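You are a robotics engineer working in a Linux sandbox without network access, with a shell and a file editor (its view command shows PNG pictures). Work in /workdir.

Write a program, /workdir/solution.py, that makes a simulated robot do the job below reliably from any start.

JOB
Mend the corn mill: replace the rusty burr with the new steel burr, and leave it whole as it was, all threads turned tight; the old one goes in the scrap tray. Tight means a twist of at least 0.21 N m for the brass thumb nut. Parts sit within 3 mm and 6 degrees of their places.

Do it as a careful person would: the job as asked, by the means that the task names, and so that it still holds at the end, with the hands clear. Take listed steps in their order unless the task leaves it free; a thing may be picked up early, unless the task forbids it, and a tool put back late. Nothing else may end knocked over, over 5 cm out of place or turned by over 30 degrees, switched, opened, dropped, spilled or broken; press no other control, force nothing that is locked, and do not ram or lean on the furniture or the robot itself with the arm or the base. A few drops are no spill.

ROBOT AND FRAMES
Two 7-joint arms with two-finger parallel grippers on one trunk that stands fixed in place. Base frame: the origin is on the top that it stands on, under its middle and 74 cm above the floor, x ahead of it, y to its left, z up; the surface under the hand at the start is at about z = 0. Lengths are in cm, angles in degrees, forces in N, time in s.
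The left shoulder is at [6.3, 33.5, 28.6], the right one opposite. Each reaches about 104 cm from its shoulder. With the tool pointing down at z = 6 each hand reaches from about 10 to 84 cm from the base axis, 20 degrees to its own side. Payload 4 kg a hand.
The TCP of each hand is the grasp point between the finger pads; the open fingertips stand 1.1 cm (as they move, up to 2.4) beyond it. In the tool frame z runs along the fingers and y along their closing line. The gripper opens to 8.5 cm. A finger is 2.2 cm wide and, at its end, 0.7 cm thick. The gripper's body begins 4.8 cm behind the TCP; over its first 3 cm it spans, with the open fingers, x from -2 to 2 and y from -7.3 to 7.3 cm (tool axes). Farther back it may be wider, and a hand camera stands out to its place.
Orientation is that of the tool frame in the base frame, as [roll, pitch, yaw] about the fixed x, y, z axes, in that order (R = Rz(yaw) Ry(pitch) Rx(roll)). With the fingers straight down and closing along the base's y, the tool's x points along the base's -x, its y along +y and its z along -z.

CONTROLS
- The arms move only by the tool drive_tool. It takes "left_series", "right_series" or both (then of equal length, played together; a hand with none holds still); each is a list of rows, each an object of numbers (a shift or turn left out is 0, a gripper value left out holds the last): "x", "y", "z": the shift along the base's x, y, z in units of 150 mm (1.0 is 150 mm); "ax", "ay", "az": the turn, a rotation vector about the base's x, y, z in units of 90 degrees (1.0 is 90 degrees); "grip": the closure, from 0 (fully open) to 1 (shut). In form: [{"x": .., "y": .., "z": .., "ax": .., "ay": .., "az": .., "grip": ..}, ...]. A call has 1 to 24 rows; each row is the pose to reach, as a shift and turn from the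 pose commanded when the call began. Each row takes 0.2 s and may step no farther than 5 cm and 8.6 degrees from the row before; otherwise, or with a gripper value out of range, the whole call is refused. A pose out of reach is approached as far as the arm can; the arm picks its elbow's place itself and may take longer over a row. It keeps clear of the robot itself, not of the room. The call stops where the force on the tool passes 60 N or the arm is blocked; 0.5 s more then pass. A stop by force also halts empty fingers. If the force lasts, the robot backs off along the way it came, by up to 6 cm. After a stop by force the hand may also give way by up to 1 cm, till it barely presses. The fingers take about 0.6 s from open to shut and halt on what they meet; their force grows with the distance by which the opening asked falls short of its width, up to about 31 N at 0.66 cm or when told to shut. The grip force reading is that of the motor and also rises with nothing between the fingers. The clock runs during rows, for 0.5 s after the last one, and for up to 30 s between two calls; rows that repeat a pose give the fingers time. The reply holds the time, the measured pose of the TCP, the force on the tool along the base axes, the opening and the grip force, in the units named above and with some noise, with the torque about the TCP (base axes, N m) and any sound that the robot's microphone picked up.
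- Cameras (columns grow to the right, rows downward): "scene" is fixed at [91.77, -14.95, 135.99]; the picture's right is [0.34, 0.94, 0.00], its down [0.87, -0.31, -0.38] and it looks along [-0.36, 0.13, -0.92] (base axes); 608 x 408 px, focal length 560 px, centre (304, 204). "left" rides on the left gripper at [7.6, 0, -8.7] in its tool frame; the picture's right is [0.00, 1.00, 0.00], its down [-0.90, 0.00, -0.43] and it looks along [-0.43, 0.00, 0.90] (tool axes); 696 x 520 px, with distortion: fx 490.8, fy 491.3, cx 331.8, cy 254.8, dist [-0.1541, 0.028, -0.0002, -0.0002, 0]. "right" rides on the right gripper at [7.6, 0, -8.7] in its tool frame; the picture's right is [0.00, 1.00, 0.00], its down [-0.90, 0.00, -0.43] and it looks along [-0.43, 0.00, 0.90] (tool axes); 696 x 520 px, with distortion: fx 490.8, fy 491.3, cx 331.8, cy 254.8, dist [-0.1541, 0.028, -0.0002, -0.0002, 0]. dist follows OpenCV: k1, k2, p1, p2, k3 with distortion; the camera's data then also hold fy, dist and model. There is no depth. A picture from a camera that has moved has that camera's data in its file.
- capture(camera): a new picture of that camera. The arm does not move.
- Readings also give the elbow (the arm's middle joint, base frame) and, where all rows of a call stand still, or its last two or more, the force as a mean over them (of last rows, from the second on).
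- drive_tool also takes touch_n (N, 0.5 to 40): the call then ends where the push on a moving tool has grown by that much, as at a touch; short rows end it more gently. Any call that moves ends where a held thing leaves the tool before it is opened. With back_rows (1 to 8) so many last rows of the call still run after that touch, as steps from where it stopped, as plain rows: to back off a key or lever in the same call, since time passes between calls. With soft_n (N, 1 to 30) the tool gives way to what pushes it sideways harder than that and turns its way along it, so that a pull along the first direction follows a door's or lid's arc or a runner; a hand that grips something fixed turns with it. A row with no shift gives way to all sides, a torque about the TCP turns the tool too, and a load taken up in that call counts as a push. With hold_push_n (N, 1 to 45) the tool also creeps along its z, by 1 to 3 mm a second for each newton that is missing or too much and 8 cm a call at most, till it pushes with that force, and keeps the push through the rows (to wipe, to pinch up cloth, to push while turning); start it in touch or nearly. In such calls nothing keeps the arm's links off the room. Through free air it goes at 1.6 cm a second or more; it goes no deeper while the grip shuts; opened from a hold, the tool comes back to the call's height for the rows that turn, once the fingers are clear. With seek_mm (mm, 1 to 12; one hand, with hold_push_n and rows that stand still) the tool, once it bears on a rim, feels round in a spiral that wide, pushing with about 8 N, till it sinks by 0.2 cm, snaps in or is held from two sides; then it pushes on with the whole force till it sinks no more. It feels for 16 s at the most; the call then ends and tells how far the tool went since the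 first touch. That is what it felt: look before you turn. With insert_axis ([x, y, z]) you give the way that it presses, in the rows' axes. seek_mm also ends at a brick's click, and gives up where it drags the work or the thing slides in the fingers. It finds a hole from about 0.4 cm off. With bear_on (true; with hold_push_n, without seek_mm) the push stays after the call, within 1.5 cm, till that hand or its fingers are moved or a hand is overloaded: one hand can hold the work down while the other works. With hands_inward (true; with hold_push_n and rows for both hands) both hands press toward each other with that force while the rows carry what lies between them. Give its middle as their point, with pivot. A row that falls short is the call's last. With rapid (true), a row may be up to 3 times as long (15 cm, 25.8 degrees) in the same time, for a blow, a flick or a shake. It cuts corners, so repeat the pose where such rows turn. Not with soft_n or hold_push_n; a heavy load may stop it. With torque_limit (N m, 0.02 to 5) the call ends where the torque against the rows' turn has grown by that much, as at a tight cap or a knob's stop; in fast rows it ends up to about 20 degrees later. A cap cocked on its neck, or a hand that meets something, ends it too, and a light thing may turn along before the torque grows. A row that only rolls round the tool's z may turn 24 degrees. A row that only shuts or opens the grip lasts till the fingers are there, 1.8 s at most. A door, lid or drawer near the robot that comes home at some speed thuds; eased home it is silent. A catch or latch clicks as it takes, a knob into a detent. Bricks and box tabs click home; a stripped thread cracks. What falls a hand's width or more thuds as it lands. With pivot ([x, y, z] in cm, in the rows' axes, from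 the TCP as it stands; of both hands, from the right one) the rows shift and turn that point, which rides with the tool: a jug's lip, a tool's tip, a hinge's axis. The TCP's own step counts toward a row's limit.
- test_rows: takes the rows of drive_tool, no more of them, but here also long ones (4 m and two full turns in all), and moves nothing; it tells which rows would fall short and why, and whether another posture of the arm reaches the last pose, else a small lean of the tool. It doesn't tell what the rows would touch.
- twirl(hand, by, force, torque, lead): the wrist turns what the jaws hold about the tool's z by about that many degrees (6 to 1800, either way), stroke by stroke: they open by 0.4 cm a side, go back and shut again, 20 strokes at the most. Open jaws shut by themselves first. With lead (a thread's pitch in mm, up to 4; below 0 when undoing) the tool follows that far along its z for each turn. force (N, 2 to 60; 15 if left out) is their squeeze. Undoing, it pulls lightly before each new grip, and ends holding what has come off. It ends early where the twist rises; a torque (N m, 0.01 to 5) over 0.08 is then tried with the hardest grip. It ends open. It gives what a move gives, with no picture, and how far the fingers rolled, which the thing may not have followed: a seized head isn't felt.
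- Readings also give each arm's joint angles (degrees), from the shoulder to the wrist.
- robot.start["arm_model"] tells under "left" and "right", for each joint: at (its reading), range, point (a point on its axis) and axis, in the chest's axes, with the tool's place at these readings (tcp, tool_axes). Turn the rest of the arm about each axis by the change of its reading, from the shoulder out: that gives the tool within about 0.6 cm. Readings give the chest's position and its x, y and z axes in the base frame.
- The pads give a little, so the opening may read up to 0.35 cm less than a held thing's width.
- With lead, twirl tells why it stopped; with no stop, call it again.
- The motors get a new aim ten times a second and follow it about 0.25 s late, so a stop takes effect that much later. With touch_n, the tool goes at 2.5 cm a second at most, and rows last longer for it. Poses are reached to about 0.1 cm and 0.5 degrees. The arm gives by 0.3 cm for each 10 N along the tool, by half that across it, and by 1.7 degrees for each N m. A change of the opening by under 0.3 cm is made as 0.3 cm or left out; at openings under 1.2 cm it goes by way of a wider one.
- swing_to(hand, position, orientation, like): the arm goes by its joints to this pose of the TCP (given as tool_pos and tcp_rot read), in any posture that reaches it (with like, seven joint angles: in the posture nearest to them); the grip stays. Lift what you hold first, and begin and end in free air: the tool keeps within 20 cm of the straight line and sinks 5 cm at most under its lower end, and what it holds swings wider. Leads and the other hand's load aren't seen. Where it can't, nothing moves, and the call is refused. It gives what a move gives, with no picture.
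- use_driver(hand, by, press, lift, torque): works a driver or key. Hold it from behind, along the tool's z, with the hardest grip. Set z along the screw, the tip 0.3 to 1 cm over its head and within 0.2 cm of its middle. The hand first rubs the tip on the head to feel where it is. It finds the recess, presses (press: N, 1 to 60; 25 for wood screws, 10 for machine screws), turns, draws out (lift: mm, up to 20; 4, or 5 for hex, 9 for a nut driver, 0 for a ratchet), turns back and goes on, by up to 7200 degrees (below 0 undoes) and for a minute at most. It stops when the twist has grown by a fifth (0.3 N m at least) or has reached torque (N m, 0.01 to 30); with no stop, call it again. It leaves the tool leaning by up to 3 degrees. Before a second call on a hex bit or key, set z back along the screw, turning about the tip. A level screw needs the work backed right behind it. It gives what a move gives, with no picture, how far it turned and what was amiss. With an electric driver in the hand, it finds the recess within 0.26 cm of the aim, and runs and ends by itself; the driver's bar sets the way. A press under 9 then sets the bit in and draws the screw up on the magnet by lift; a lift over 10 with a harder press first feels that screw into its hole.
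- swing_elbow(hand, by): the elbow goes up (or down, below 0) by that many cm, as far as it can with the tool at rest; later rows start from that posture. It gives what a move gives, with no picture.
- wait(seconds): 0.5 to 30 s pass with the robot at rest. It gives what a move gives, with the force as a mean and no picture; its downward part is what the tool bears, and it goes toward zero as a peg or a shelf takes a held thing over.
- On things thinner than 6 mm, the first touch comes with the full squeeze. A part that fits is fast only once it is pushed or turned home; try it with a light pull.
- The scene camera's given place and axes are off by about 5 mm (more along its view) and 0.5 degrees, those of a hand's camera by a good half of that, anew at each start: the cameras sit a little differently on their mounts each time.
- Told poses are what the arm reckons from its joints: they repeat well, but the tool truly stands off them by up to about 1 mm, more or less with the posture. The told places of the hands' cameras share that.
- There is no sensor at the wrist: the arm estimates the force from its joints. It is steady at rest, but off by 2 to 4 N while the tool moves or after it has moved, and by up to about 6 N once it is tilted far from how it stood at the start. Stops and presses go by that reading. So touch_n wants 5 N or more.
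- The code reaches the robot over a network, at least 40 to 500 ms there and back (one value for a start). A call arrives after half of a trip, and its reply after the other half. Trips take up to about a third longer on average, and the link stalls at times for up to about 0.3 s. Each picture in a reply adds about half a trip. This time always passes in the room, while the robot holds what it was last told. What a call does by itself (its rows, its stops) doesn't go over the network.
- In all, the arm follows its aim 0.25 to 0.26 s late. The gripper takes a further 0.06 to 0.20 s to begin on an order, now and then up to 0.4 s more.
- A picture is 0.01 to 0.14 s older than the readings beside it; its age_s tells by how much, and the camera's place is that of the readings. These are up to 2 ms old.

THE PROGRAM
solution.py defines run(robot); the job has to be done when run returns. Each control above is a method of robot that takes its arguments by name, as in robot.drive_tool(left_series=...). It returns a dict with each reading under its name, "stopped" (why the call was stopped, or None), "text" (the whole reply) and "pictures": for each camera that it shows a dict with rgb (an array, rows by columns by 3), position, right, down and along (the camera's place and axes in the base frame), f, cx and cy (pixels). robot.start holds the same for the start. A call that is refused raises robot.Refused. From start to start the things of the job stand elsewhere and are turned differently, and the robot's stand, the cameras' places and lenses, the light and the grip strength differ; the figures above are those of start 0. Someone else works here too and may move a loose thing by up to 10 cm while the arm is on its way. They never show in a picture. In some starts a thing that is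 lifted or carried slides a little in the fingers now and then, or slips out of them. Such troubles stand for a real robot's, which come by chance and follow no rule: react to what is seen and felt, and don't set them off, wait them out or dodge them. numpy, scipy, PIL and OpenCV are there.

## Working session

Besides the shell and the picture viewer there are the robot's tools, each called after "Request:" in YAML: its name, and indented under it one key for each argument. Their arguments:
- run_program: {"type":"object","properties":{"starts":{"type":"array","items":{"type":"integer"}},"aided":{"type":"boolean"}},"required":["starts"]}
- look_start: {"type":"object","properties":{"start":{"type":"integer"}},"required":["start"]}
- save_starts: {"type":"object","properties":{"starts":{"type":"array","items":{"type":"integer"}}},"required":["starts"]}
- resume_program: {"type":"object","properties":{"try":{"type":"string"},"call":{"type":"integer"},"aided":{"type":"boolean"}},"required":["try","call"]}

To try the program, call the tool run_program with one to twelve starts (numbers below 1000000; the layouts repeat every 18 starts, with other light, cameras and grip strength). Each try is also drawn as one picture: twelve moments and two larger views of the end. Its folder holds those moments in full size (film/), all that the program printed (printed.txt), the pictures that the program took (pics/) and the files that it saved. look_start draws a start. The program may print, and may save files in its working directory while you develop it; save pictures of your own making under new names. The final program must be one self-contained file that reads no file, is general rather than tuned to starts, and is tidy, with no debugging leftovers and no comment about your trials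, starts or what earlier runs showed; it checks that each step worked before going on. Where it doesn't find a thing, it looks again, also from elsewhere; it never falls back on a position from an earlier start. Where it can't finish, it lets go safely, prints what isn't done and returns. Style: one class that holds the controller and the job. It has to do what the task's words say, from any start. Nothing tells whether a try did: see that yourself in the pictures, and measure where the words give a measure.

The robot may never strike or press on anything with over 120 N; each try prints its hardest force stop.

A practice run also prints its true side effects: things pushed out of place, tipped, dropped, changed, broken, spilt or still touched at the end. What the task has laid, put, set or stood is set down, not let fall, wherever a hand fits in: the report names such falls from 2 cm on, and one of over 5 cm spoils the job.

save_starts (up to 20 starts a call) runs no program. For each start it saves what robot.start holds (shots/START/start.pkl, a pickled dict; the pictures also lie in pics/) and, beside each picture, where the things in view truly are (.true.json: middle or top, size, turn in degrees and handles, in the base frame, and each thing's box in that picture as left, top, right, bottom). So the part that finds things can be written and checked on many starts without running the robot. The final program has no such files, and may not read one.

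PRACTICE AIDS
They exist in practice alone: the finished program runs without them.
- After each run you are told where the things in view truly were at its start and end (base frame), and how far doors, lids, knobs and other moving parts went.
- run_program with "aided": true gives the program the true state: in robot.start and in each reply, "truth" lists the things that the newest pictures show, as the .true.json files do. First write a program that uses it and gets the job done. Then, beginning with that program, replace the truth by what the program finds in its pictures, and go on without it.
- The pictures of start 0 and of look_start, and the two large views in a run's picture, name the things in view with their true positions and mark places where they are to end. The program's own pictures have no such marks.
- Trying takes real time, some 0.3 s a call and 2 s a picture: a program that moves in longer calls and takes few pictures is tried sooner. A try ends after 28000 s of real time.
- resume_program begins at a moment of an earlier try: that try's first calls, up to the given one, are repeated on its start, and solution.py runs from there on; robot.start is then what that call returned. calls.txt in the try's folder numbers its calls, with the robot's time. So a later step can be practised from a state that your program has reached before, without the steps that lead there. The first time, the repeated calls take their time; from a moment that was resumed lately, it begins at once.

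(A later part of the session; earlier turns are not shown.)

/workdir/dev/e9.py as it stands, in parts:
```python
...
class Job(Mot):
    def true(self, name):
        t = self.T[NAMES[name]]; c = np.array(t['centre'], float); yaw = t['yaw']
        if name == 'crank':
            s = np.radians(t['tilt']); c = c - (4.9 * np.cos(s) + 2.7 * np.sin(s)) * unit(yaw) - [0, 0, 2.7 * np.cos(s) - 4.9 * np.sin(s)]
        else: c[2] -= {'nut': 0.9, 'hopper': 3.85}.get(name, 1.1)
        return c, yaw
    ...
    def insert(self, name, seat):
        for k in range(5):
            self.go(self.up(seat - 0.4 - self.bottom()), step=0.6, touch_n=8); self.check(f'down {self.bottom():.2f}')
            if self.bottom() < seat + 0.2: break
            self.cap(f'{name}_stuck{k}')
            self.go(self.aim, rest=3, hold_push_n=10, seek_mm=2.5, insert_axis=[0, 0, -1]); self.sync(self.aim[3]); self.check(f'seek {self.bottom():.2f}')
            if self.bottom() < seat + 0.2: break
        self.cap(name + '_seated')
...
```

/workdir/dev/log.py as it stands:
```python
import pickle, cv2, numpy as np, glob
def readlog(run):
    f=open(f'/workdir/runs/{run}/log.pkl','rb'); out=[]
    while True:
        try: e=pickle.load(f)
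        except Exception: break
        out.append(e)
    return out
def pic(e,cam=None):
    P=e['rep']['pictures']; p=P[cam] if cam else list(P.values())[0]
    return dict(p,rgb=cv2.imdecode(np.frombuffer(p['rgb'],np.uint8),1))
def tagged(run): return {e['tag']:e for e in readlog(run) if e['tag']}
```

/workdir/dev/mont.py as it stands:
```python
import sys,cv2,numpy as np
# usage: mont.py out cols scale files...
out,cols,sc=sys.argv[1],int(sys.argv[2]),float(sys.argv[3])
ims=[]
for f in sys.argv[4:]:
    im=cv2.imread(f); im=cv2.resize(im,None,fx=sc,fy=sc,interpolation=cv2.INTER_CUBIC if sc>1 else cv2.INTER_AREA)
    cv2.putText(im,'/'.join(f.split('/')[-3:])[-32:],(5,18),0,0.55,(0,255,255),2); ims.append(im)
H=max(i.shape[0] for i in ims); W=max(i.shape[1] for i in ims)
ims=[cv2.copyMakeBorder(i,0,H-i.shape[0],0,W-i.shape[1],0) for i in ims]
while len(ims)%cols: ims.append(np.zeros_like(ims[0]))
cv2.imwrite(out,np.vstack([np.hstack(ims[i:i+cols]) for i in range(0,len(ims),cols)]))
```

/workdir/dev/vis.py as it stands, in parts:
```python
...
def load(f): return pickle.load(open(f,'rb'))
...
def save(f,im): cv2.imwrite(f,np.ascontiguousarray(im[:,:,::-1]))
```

View /workdir/view/a.png

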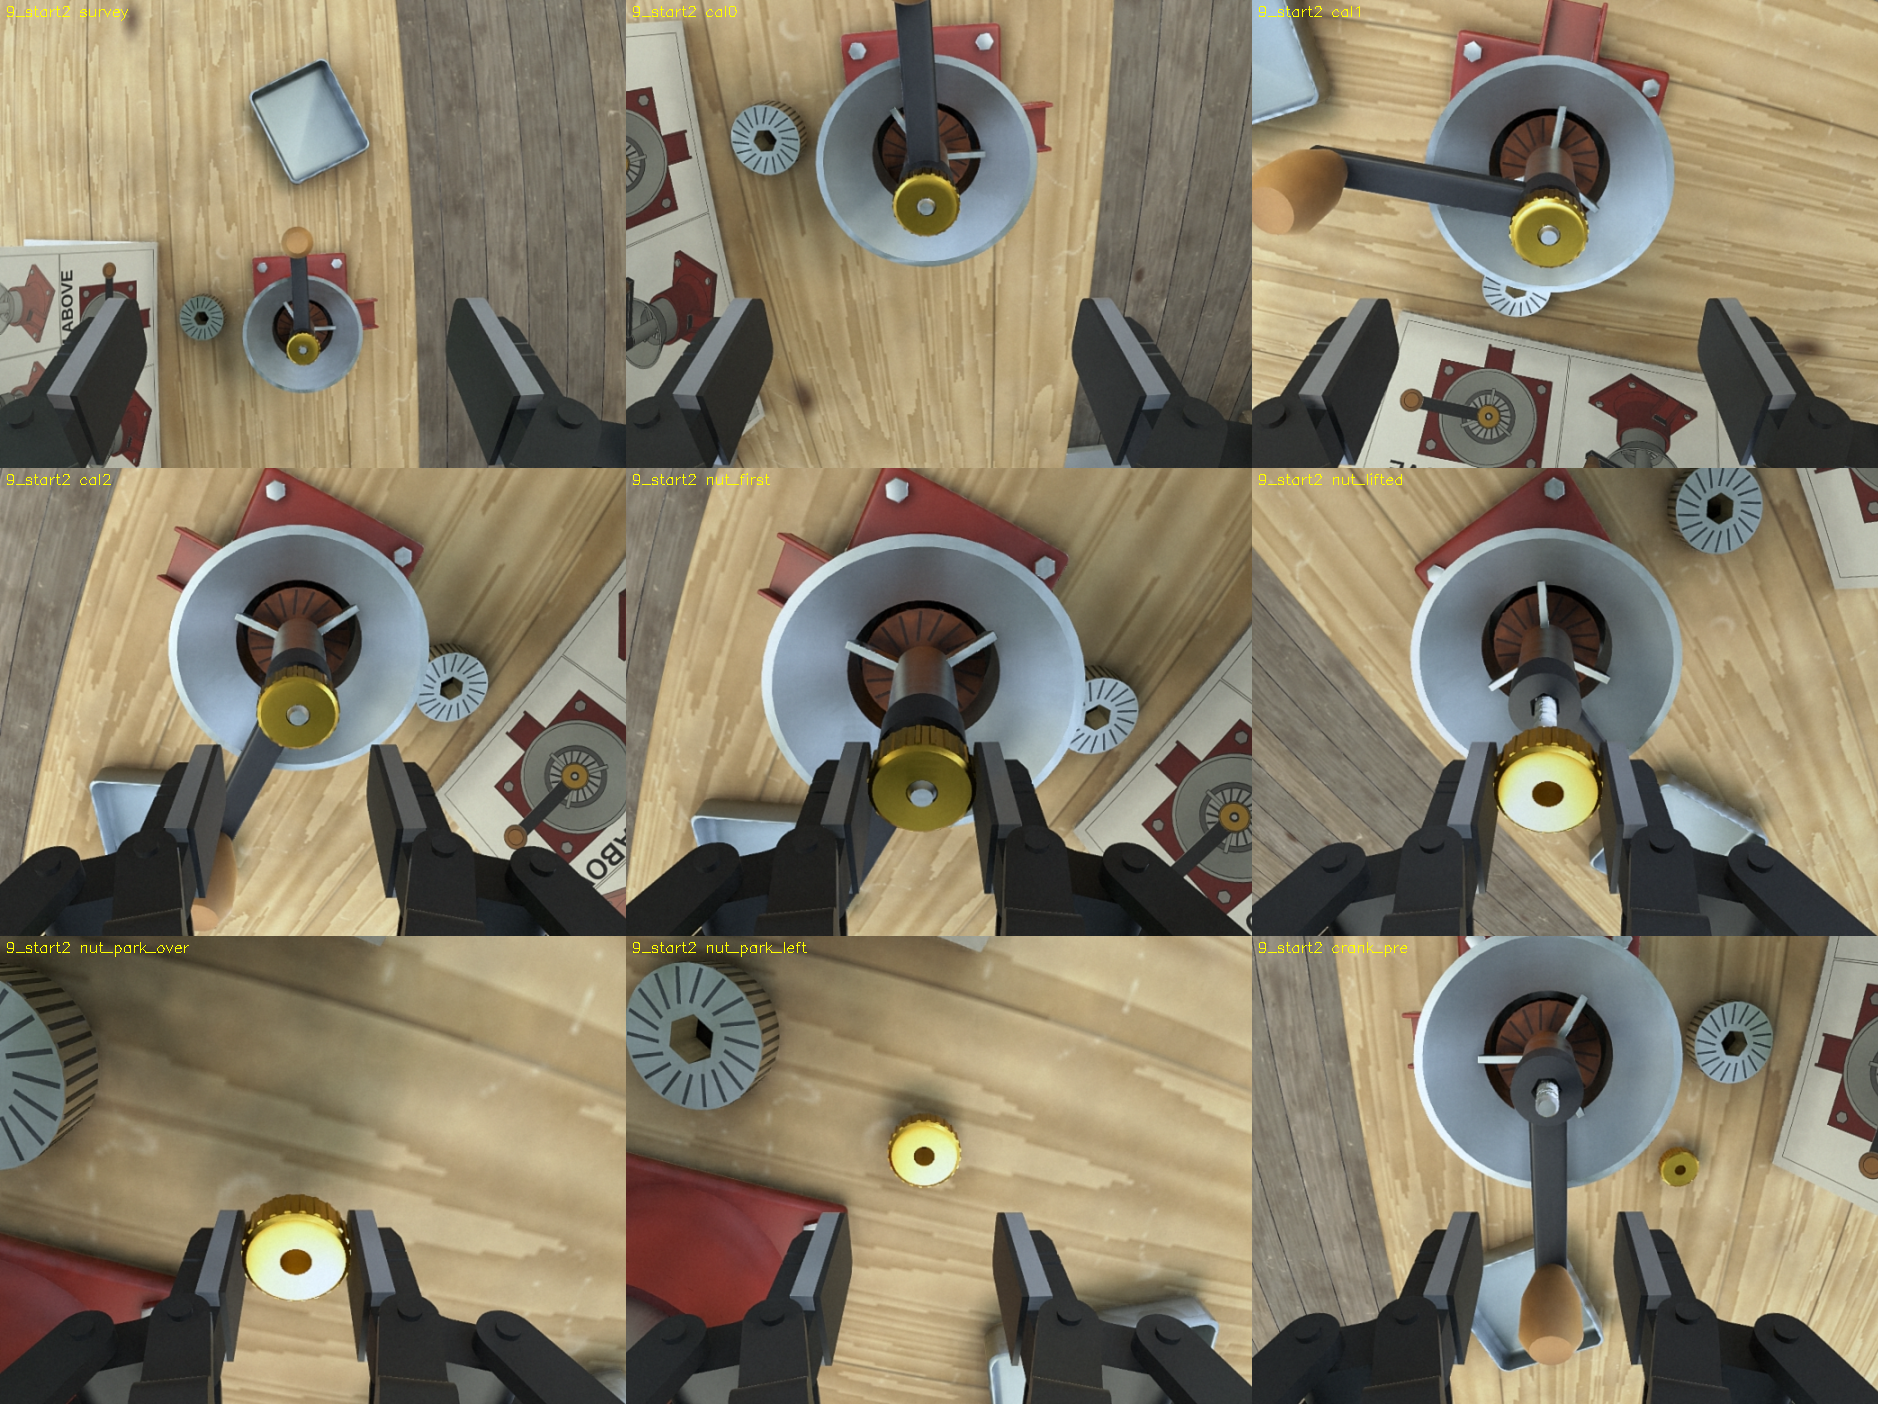

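View /workdir/view/b.png

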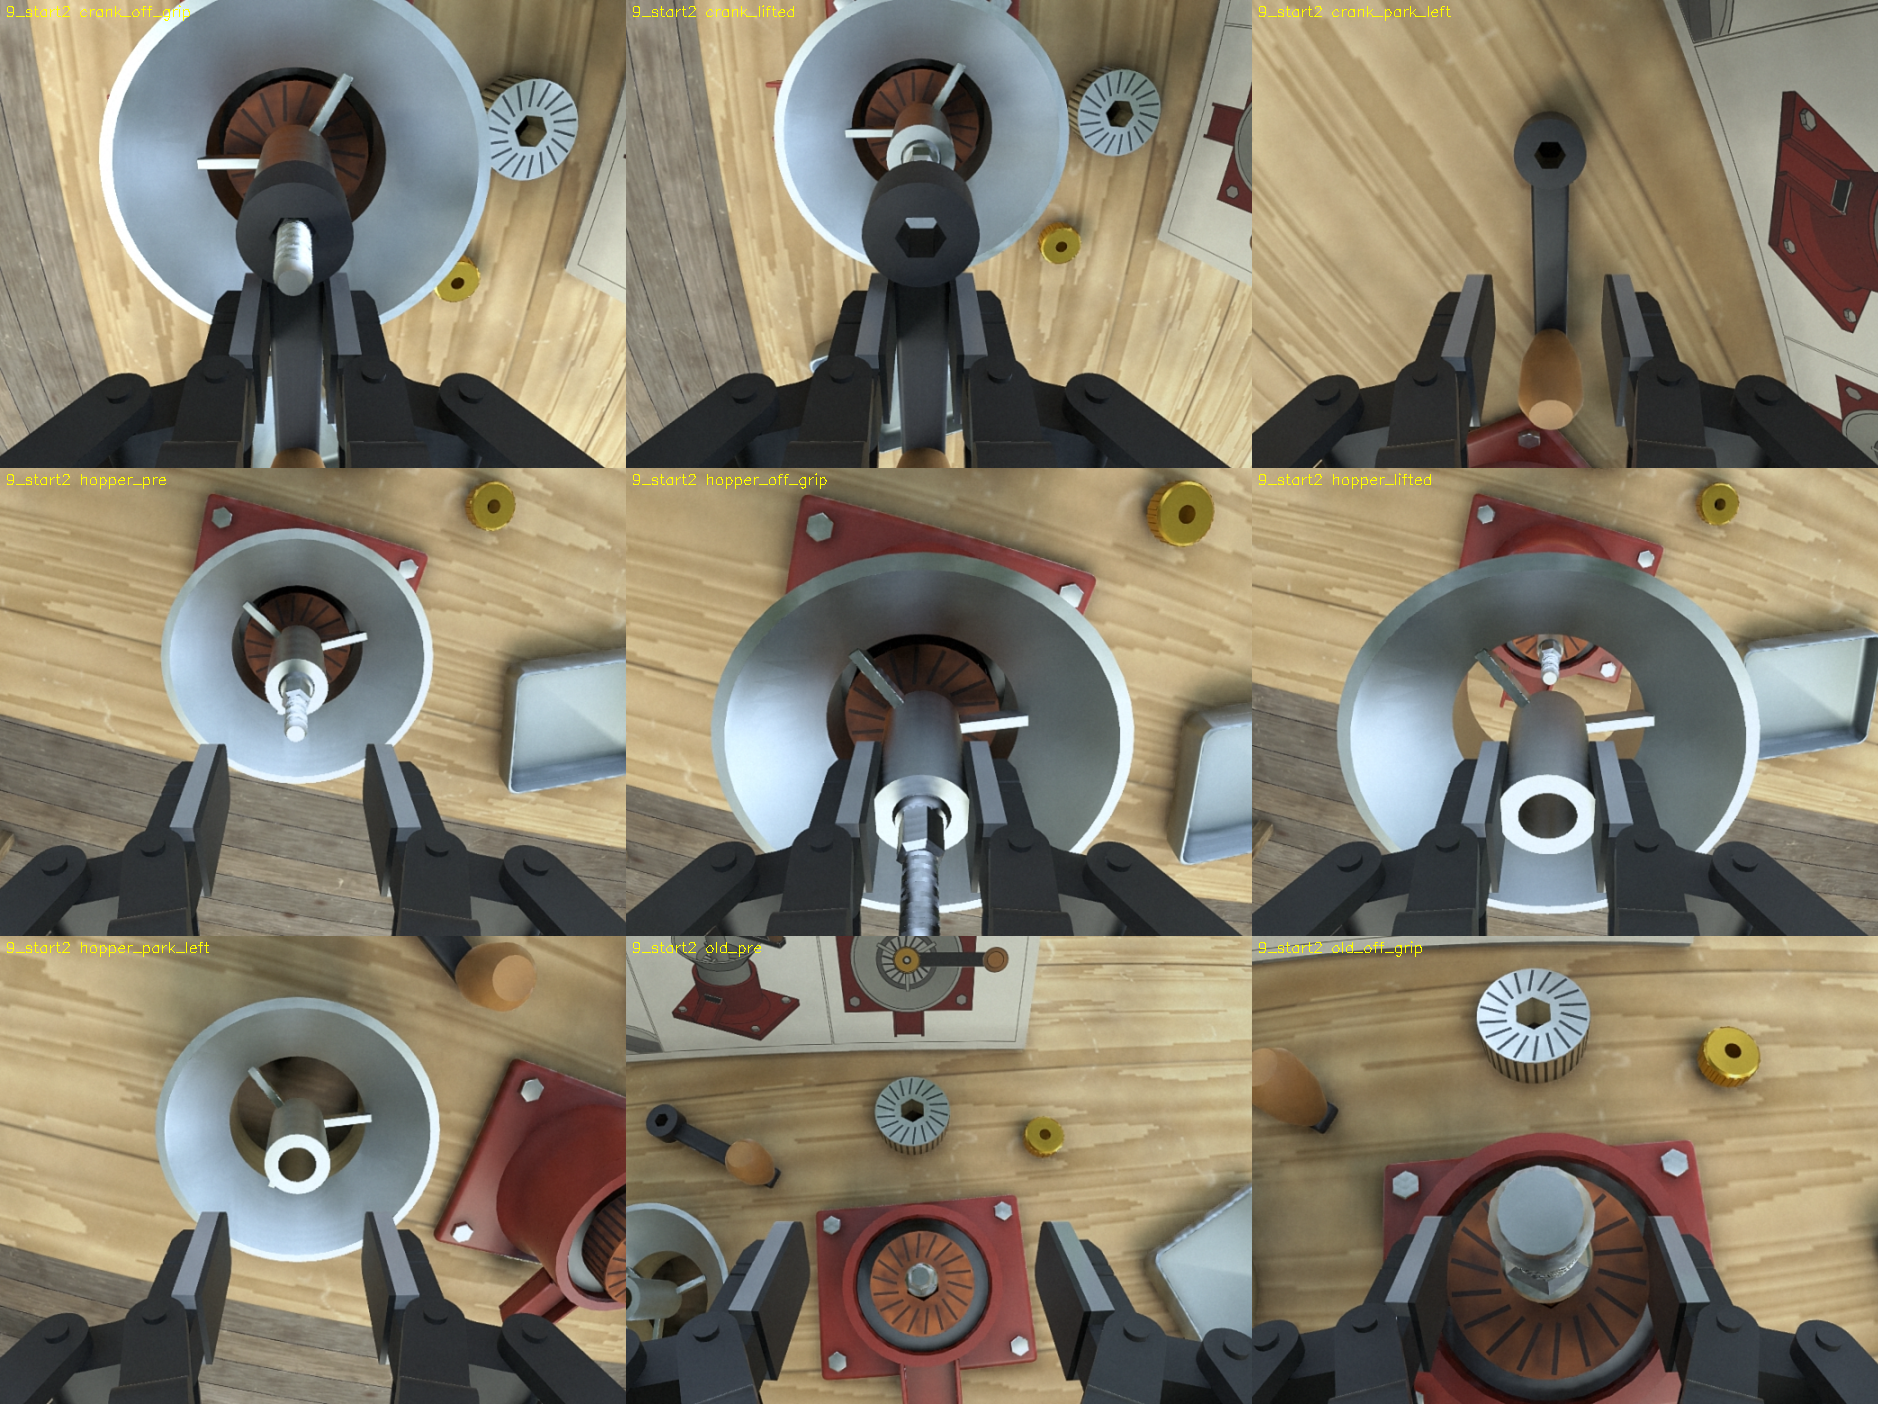

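View /workdir/view/c.png

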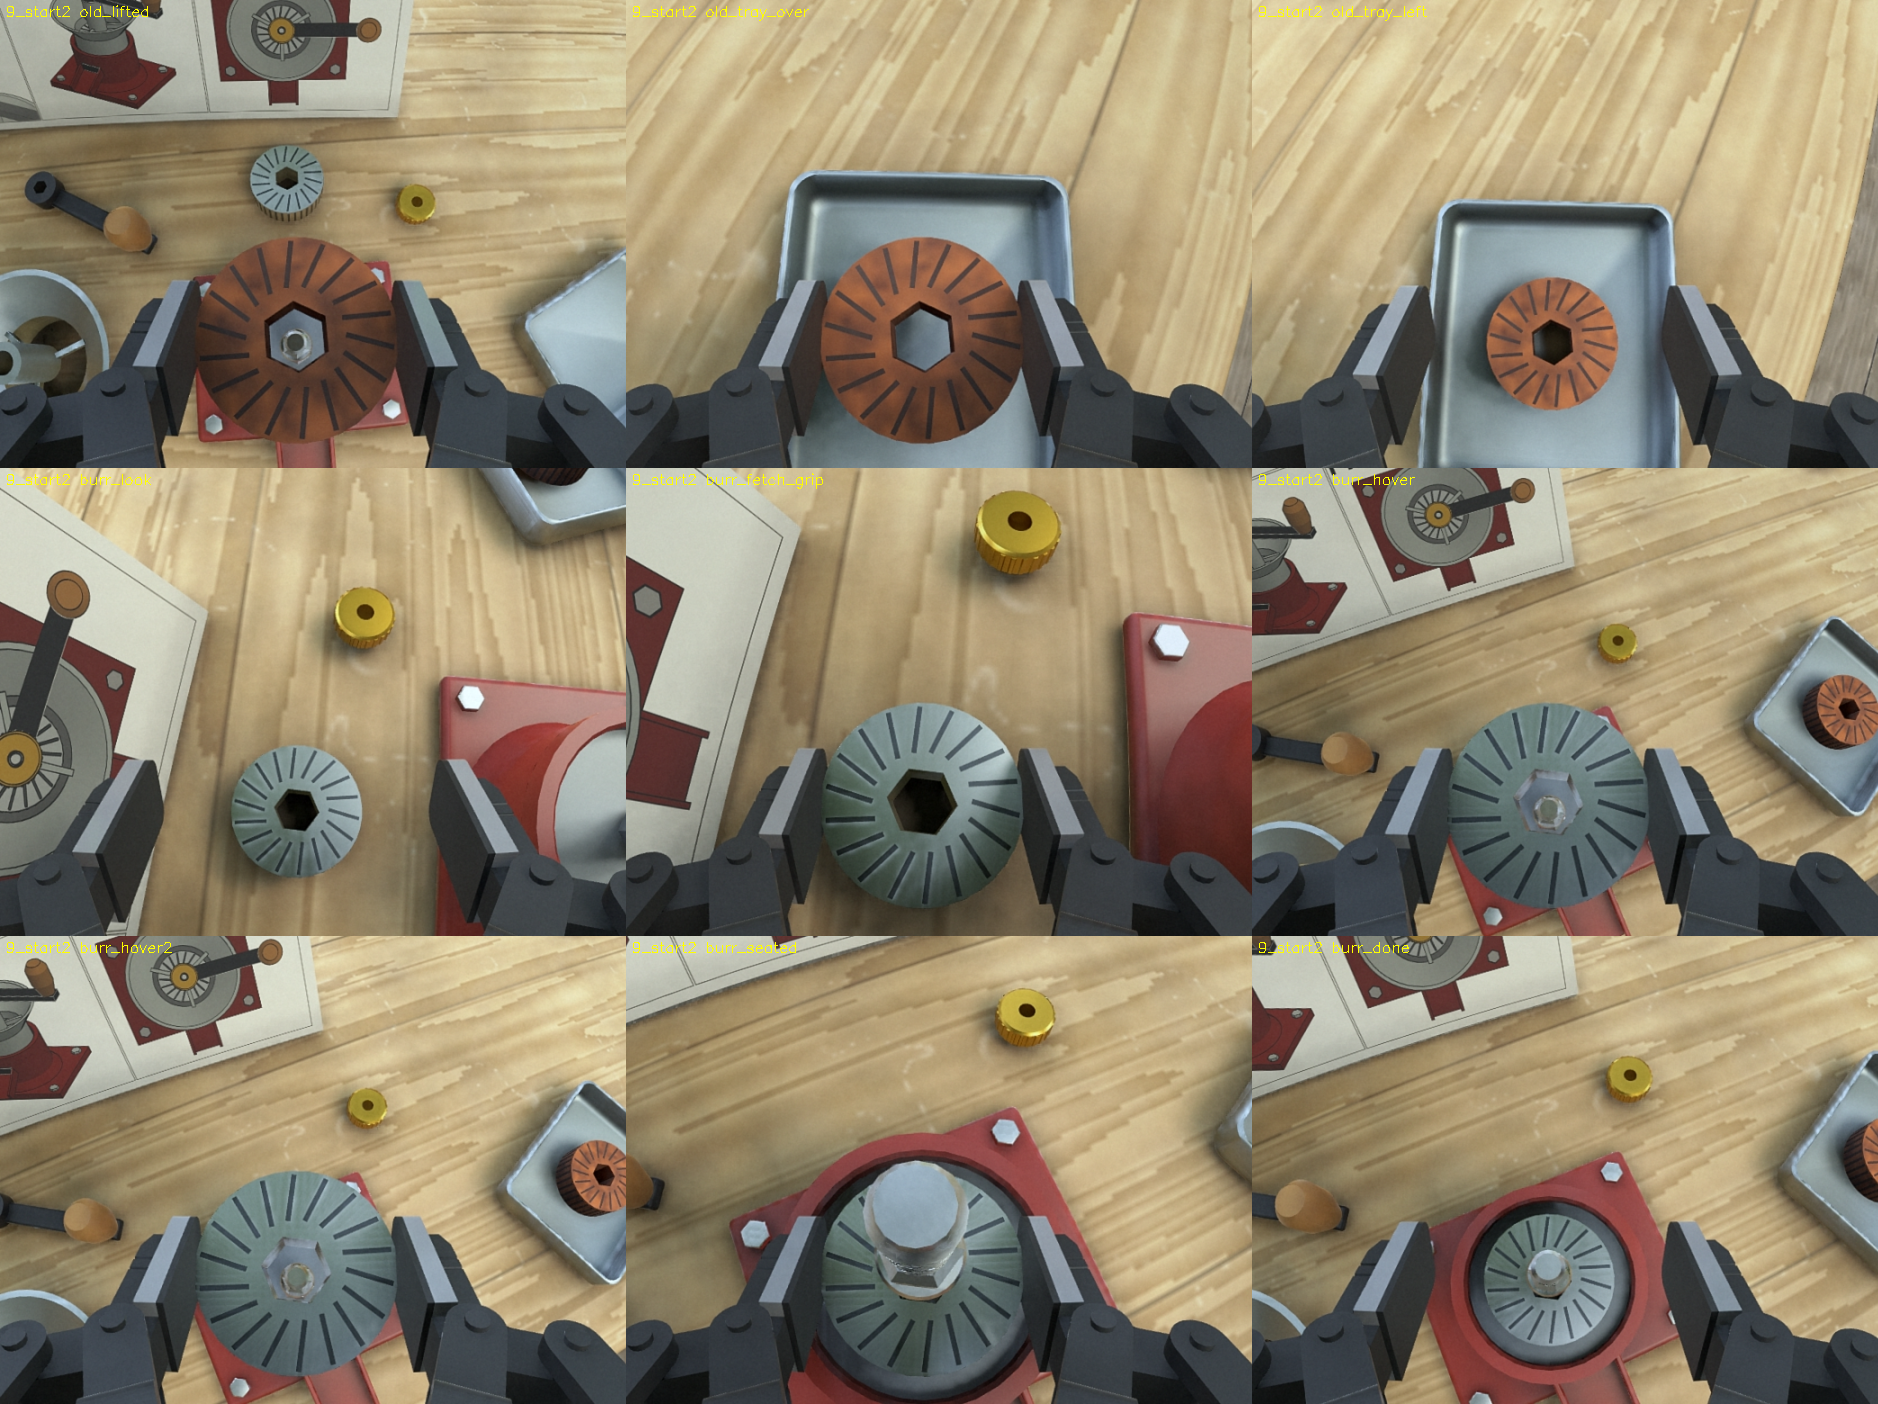

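View /workdir/view/d.png

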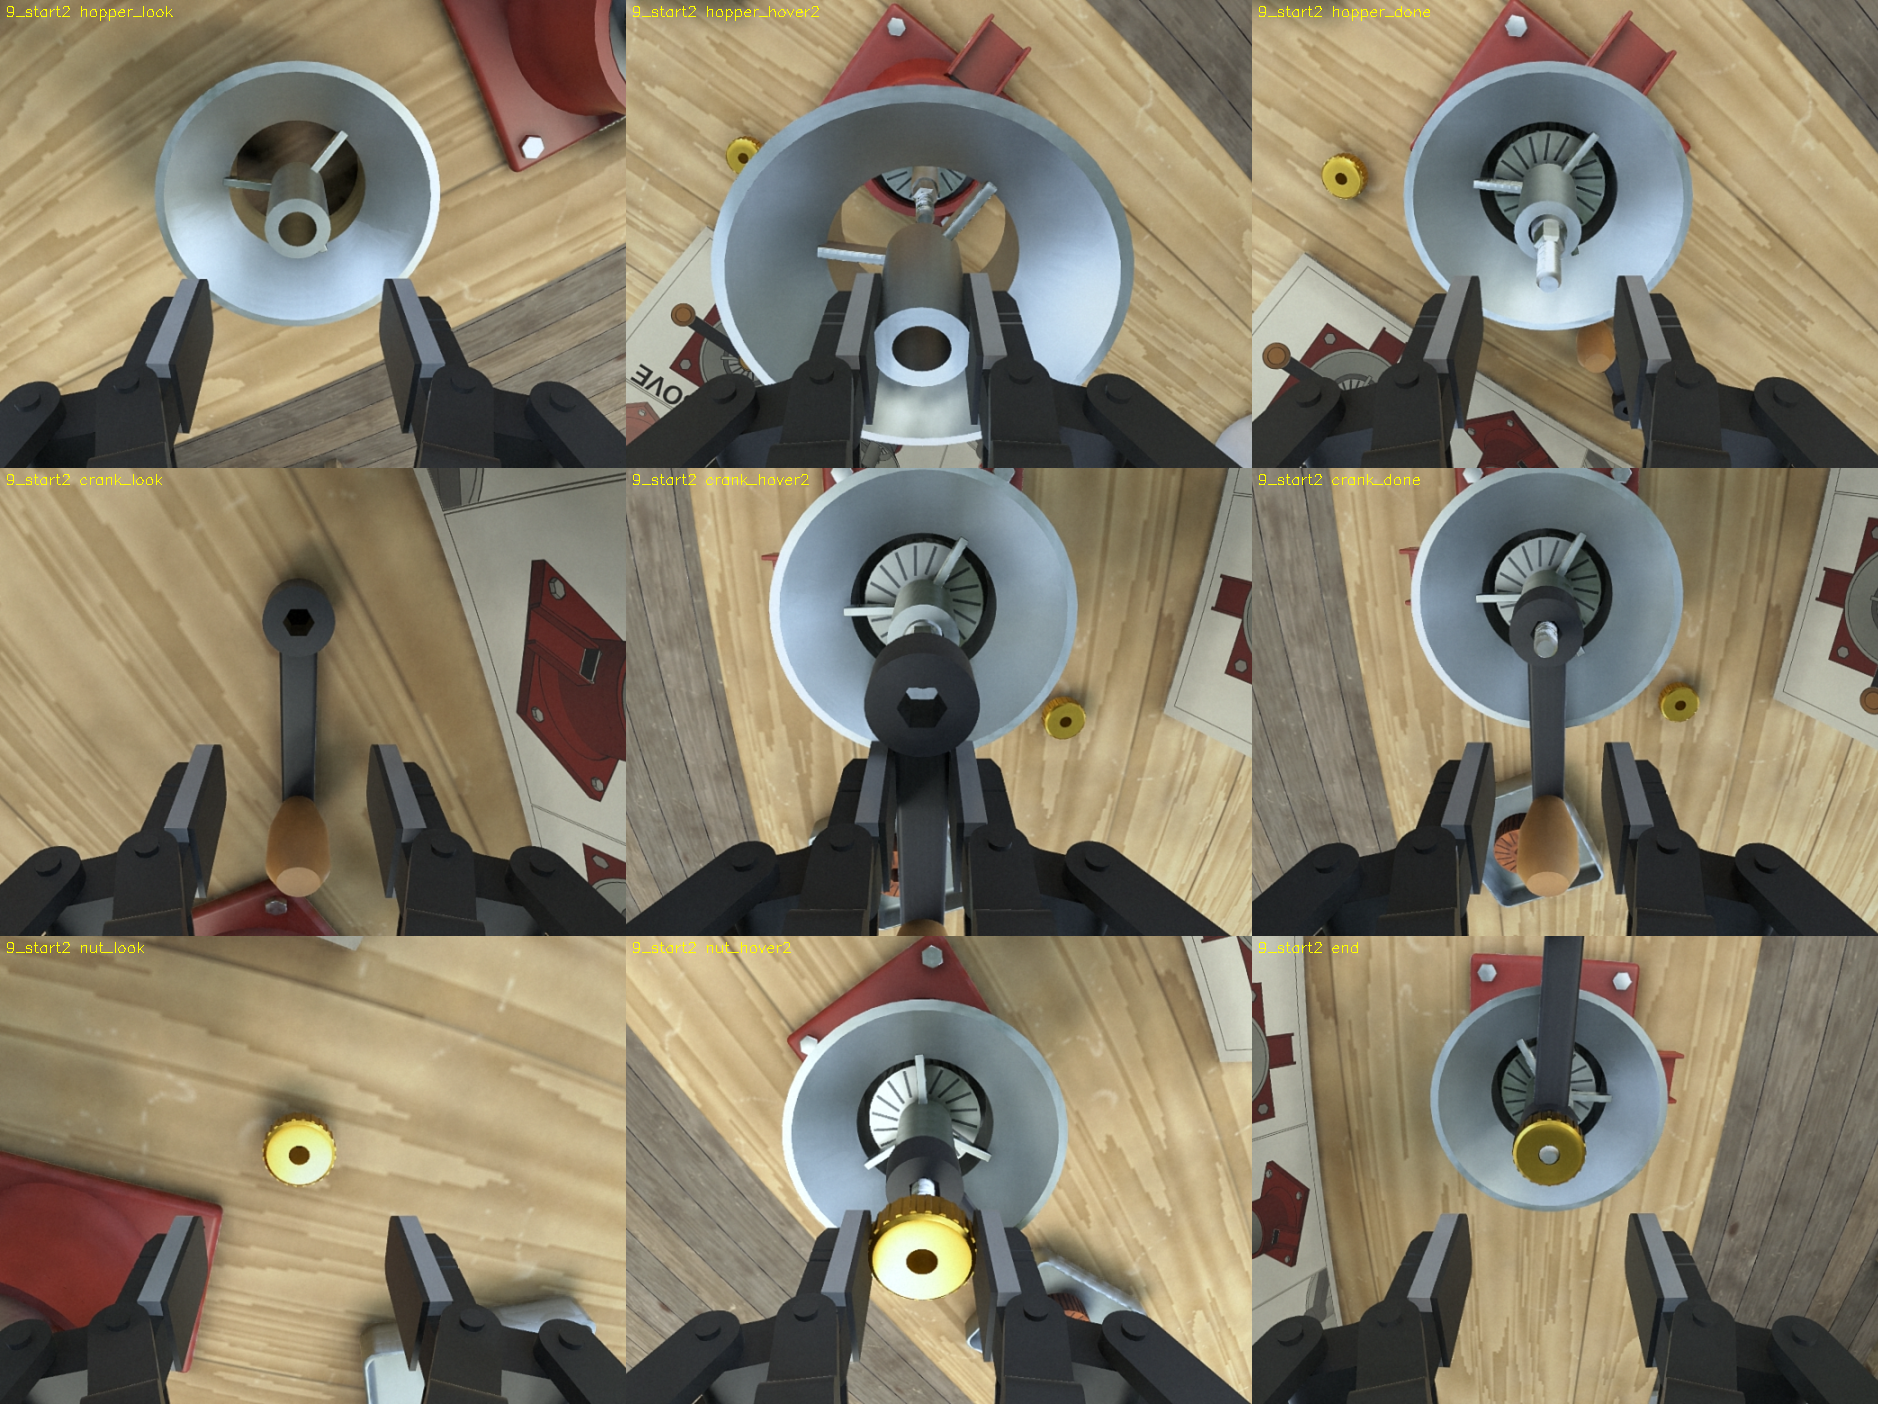

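```bash
cd /workdir && cat > /tmp/sl.py <<'E'
import sys; sys.path.insert(0,'dev')
from log import *
from scipy.spatial.transform import Rotation as R
N={'nut':'brass thumb nut','crank':'mill crank','hopper':'mill hopper','old':'rusty burr','burr':'steel burr'}
for s in (0,1,2,3,5,6,8,11,14):
    L=readlog(f'009_start{s}'); last=None; seg={}
    for e in L:
        r=e['rep']
        if 't' in r: last=r
        t=e['tag']
        if not t or t.split('_')[0] not in N or 'truth' not in r: continue
        n=t.split('_')[0]
        if not any(k in t for k in('grip','lifted','over','seated','first')): continue
        T={x['name']:x for x in r['truth']}
        if N[n] not in T: continue
        x=T[N[n]]; Rt=R.from_euler('xyz',last['right_tcp_rot'],degrees=True)
        off=Rt.inv().apply(np.array(x['centre'])-last['right_tool_pos']); dy=(x['yaw']-last['right_tcp_rot'][2]+180)%360-180
        if 'grip' in t or 'first' in t: seg[n]=(off,dy,x['tilt']); continue
        if n in seg:
            d=off-seg[n][0]
            if np.abs(d).max()>0.19 or (abs((dy-seg[n][1]+180)%360-180)>3 and n!='nut') or abs(x['tilt']-seg[n][2])>2: print(s,t,np.round(d,2),round(dy-seg[n][1]),x['tilt'],seg[n][2])
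import json
for s in range(18):
    T={}
    for c in ['left','right','scene']:
        for t in json.load(open(f'shots/{s}/pics/000_{c}.true.json'))['things']: T[t['name']]=t
    h=T['mill hopper']; y=np.radians(h['yaw']); Rm=np.array([[np.cos(y),np.sin(y)],[-np.sin(y),np.cos(y)]])
    def uv(n):
        if n not in T: return None
        t=T[n]; p=np.array(t.get('centre',t.get('top')))[:2]; return np.round(Rm@(p-h['centre'][:2]),1).tolist(), round((t['yaw']-h['yaw']+180)%360-180)
    print(s,h['centre'][:2],h['yaw'],'leaf',uv('leaflet'),'burr',uv('steel burr'),'tray',uv('scrap'), [k for k in T if k not in list(N.values())+['leaflet','scrap']])
print(T['leaflet'],T['scrap'])
E
python3 /tmp/sl.py
```

```text
0 old_tray_over [-0.03  0.02  0.03] -3 0 0
1 crank_park_over [-0.22 -0.05  0.21] 0 8 4
1 old_lifted [-0.25  0.03  0.33] 0 1 0
1 old_tray_over [-0.23  0.02  0.28] 0 1 0
1 burr_hover [-0.09 -0.26 -0.05] 0 0 0
1 burr_hover2 [-0.06 -0.21 -0.02] 0 0 0
1 burr_seated [-0.05 -0.22 -0.01] 0 0 0
1 hopper_hover [0.08 0.18 0.05] -8 0 0
1 hopper_hover2 [0.06 0.1  0.02] -8 0 0
1 hopper_seated [0.12 0.09 0.06] -8 0 0
6 hopper_lifted [-0.08 -0.01  0.09] 8 0 0
6 hopper_park_over [-0.04  0.05  0.  ] 8 0 0
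6 hopper_hover [-0.07 -0.08  0.  ] -5 0 0
6 hopper_hover2 [-0.02 -0.11  0.02] -5 0 0
6 hopper_seated [ 0.   -0.06 -0.02] -6 0 0
8 hopper_park_over [-0.03  0.12  0.17] 4 0 0
8 hopper_hover [-0.03  0.01 -0.05] -12 0 0
8 hopper_hover2 [-0.06  0.02 -0.  ] -12 0 0
8 hopper_seated [-0.03 -0.03  0.02] -12 0 0
8 crank_seated [-0.04  0.01  0.2 ] -360 4 0
0 [42.4, -2.8] 45.0 leaf ([0.1, 30.1], -9) burr ([13.4, 11.5], 87) tray ([29.6, 1.6], 5) []
1 [43.0, -27.0] 0.0 leaf ([3.1, 42.1], 12) burr ([7.7, -10.2], 46) tray ([26.5, 3.7], -31) []
2 [49.5, 4.3] 45.0 leaf ([-10.3, 29.3], -4) burr ([0.2, 12.7], -122) tray ([24.3, -2.2], 24) []
3 [42.4, -2.8] 45.0 leaf ([0.9, 25.2], 5) burr ([13.2, -5.1], -137) tray ([30.9, -4.5], 38) ['scrap tray']
4 [53.0, -27.0] 0.0 leaf ([1.1, 42.4], 12) burr ([9.4, 14.6], -3) tray ([24.7, -3.2], 0) []
5 [43.0, -27.0] 0.0 leaf ([10.5, 32.4], -12) burr ([10.5, -8.9], -42) tray ([29.1, 8.2], -19) []
6 [53.0, -27.0] 0.0 leaf ([2.3, 37.6], 19) burr ([14.1, -8.2], -121) tray ([30.4, 8.4], -30) []
7 [43.0, -27.0] 0.0 leaf ([10.1, 34.0], -14) burr ([15.7, -1.4], -14) tray ([31.9, -2.9], -37) []
8 [53.0, -27.0] 0.0 leaf ([2.1, 33.2], -6) burr ([1.2, 14.6], -76) tray ([26.0, 5.0], 10) []
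9 [43.0, -27.0] 0.0 leaf ([2.5, 31.6], -20) burr ([14.8, -0.8], 33) tray ([30.1, -5.3], 3) []
10 [17.0, -17.0] 90.0 leaf None burr ([4.5, -9.2], -122) tray ([26.8, 2.4], -169) []
11 [43.0, -27.0] 0.0 leaf ([6.8, 40.7], 18) burr ([5.0, -9.3], 92) tray ([27.1, 4.5], 34) []
12 [43.0, -27.0] 0.0 leaf ([1.3, 35.6], -19) burr ([14.8, 2.8], 36) tray ([29.1, -4.9], -21) []
13 [17.0, -17.0] 90.0 leaf None burr ([14.3, -4.0], 76) tray ([32.7, 0.7], -13) []
14 [43.0, -27.0] 0.0 leaf ([1.4, 42.5], 10) burr ([10.5, -7.3], -46) tray ([25.0, 10.1], 137) []
15 [53.0, -27.0] 0.0 leaf ([8.4, 37.9], 7) burr ([5.4, 15.9], 154) tray ([25.3, 5.5], -19) []
16 [17.0, -7.0] 90.0 leaf None burr ([13.1, -7.5], 46) tray ([25.6, 3.9], 1) []
17 [53.0, -27.0] 0.0 leaf ([-9.2, 33.7], 7) burr ([14.4, 0.8], -135) tray ([29.4, 9.7], -20) []
{'name': 'leaflet', 'centre': [43.8, 6.7, 13.3], 'size': [42.0, 19.3, 26.5], 'yaw': 7.0, 'tilt': 0, 'foot_top_z': [0.0, 26.5], 'box': [67, 0, 317, 156]} {'name': 'scrap', 'top': [82.4, -17.3, 0.4], 'size': [12.4, 10.4], 'yaw': -20.0}
```

```bash
cd /workdir && python3 dev/mont.py view/a.png 4 0.78 $(for s in 0 1 3 4 6 7 10 11 13 15 16 17; do echo shots/$s/pics/000_scene.png; done)
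```

```text
(no output)
```

View /workdir/view/a.png

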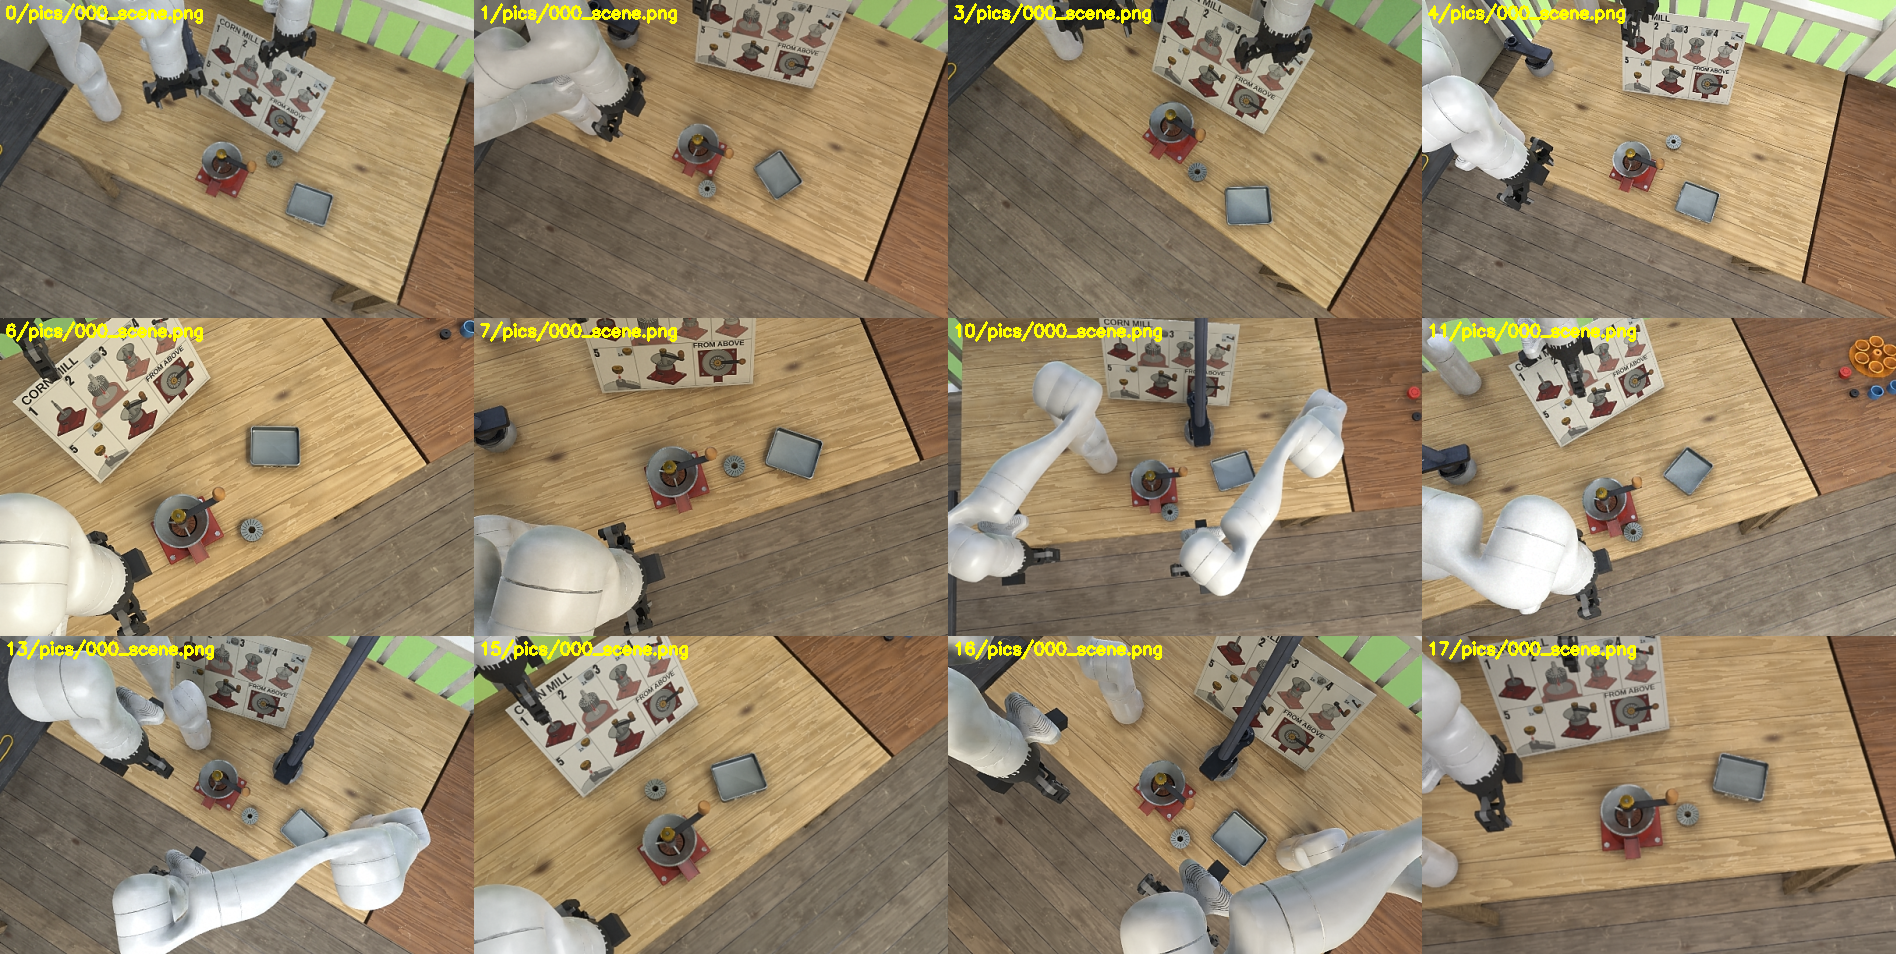

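```bash
cd /workdir && cat > /tmp/z.py <<'E'
import sys; sys.path.insert(0,'dev')
from log import *
from vis import *
T=tagged('009_start8'); ims=[]
for t,(x,y,h) in dict(nut_hover2=(332,370,100),nut_look=(332,245,70),crank_hover2=(332,280,110),crank_look=(332,330,200),burr_fetch_grip=(332,380,125),old_pre=(332,385,135),hopper_look=(332,255,165),cal1=(332,200,170)).items():
    im=pic(T[t])['rgb']; c=cv2.getRectSubPix(im,(2*h,2*h),(x,y)); ims.append(cv2.resize(c,(470,470),interpolation=cv2.INTER_CUBIC))
save('view/a.png',np.vstack([np.hstack(ims[:4]),np.hstack(ims[4:])]))
p=pic(T['survey']); print({k:v for k,v in p.items() if k!='rgb'})
E
python3 /tmp/z.py
```

```text
{'position': array([ 64.28, -26.66,  57.06]), 'right': array([ 0.116 , -0.9933, -0.0047]), 'down': array([-0.9932, -0.116 ,  0.0111]), 'along': array([-0.0116,  0.0034, -0.9999]), 'f': 490.8, 'cx': 331.8, 'cy': 254.8, 'fy': 491.3, 'dist': array([-0.1541,  0.028 , -0.0002, -0.0002,  0.    ]), 'model': 'radial', 'age_s': 0.045}
```

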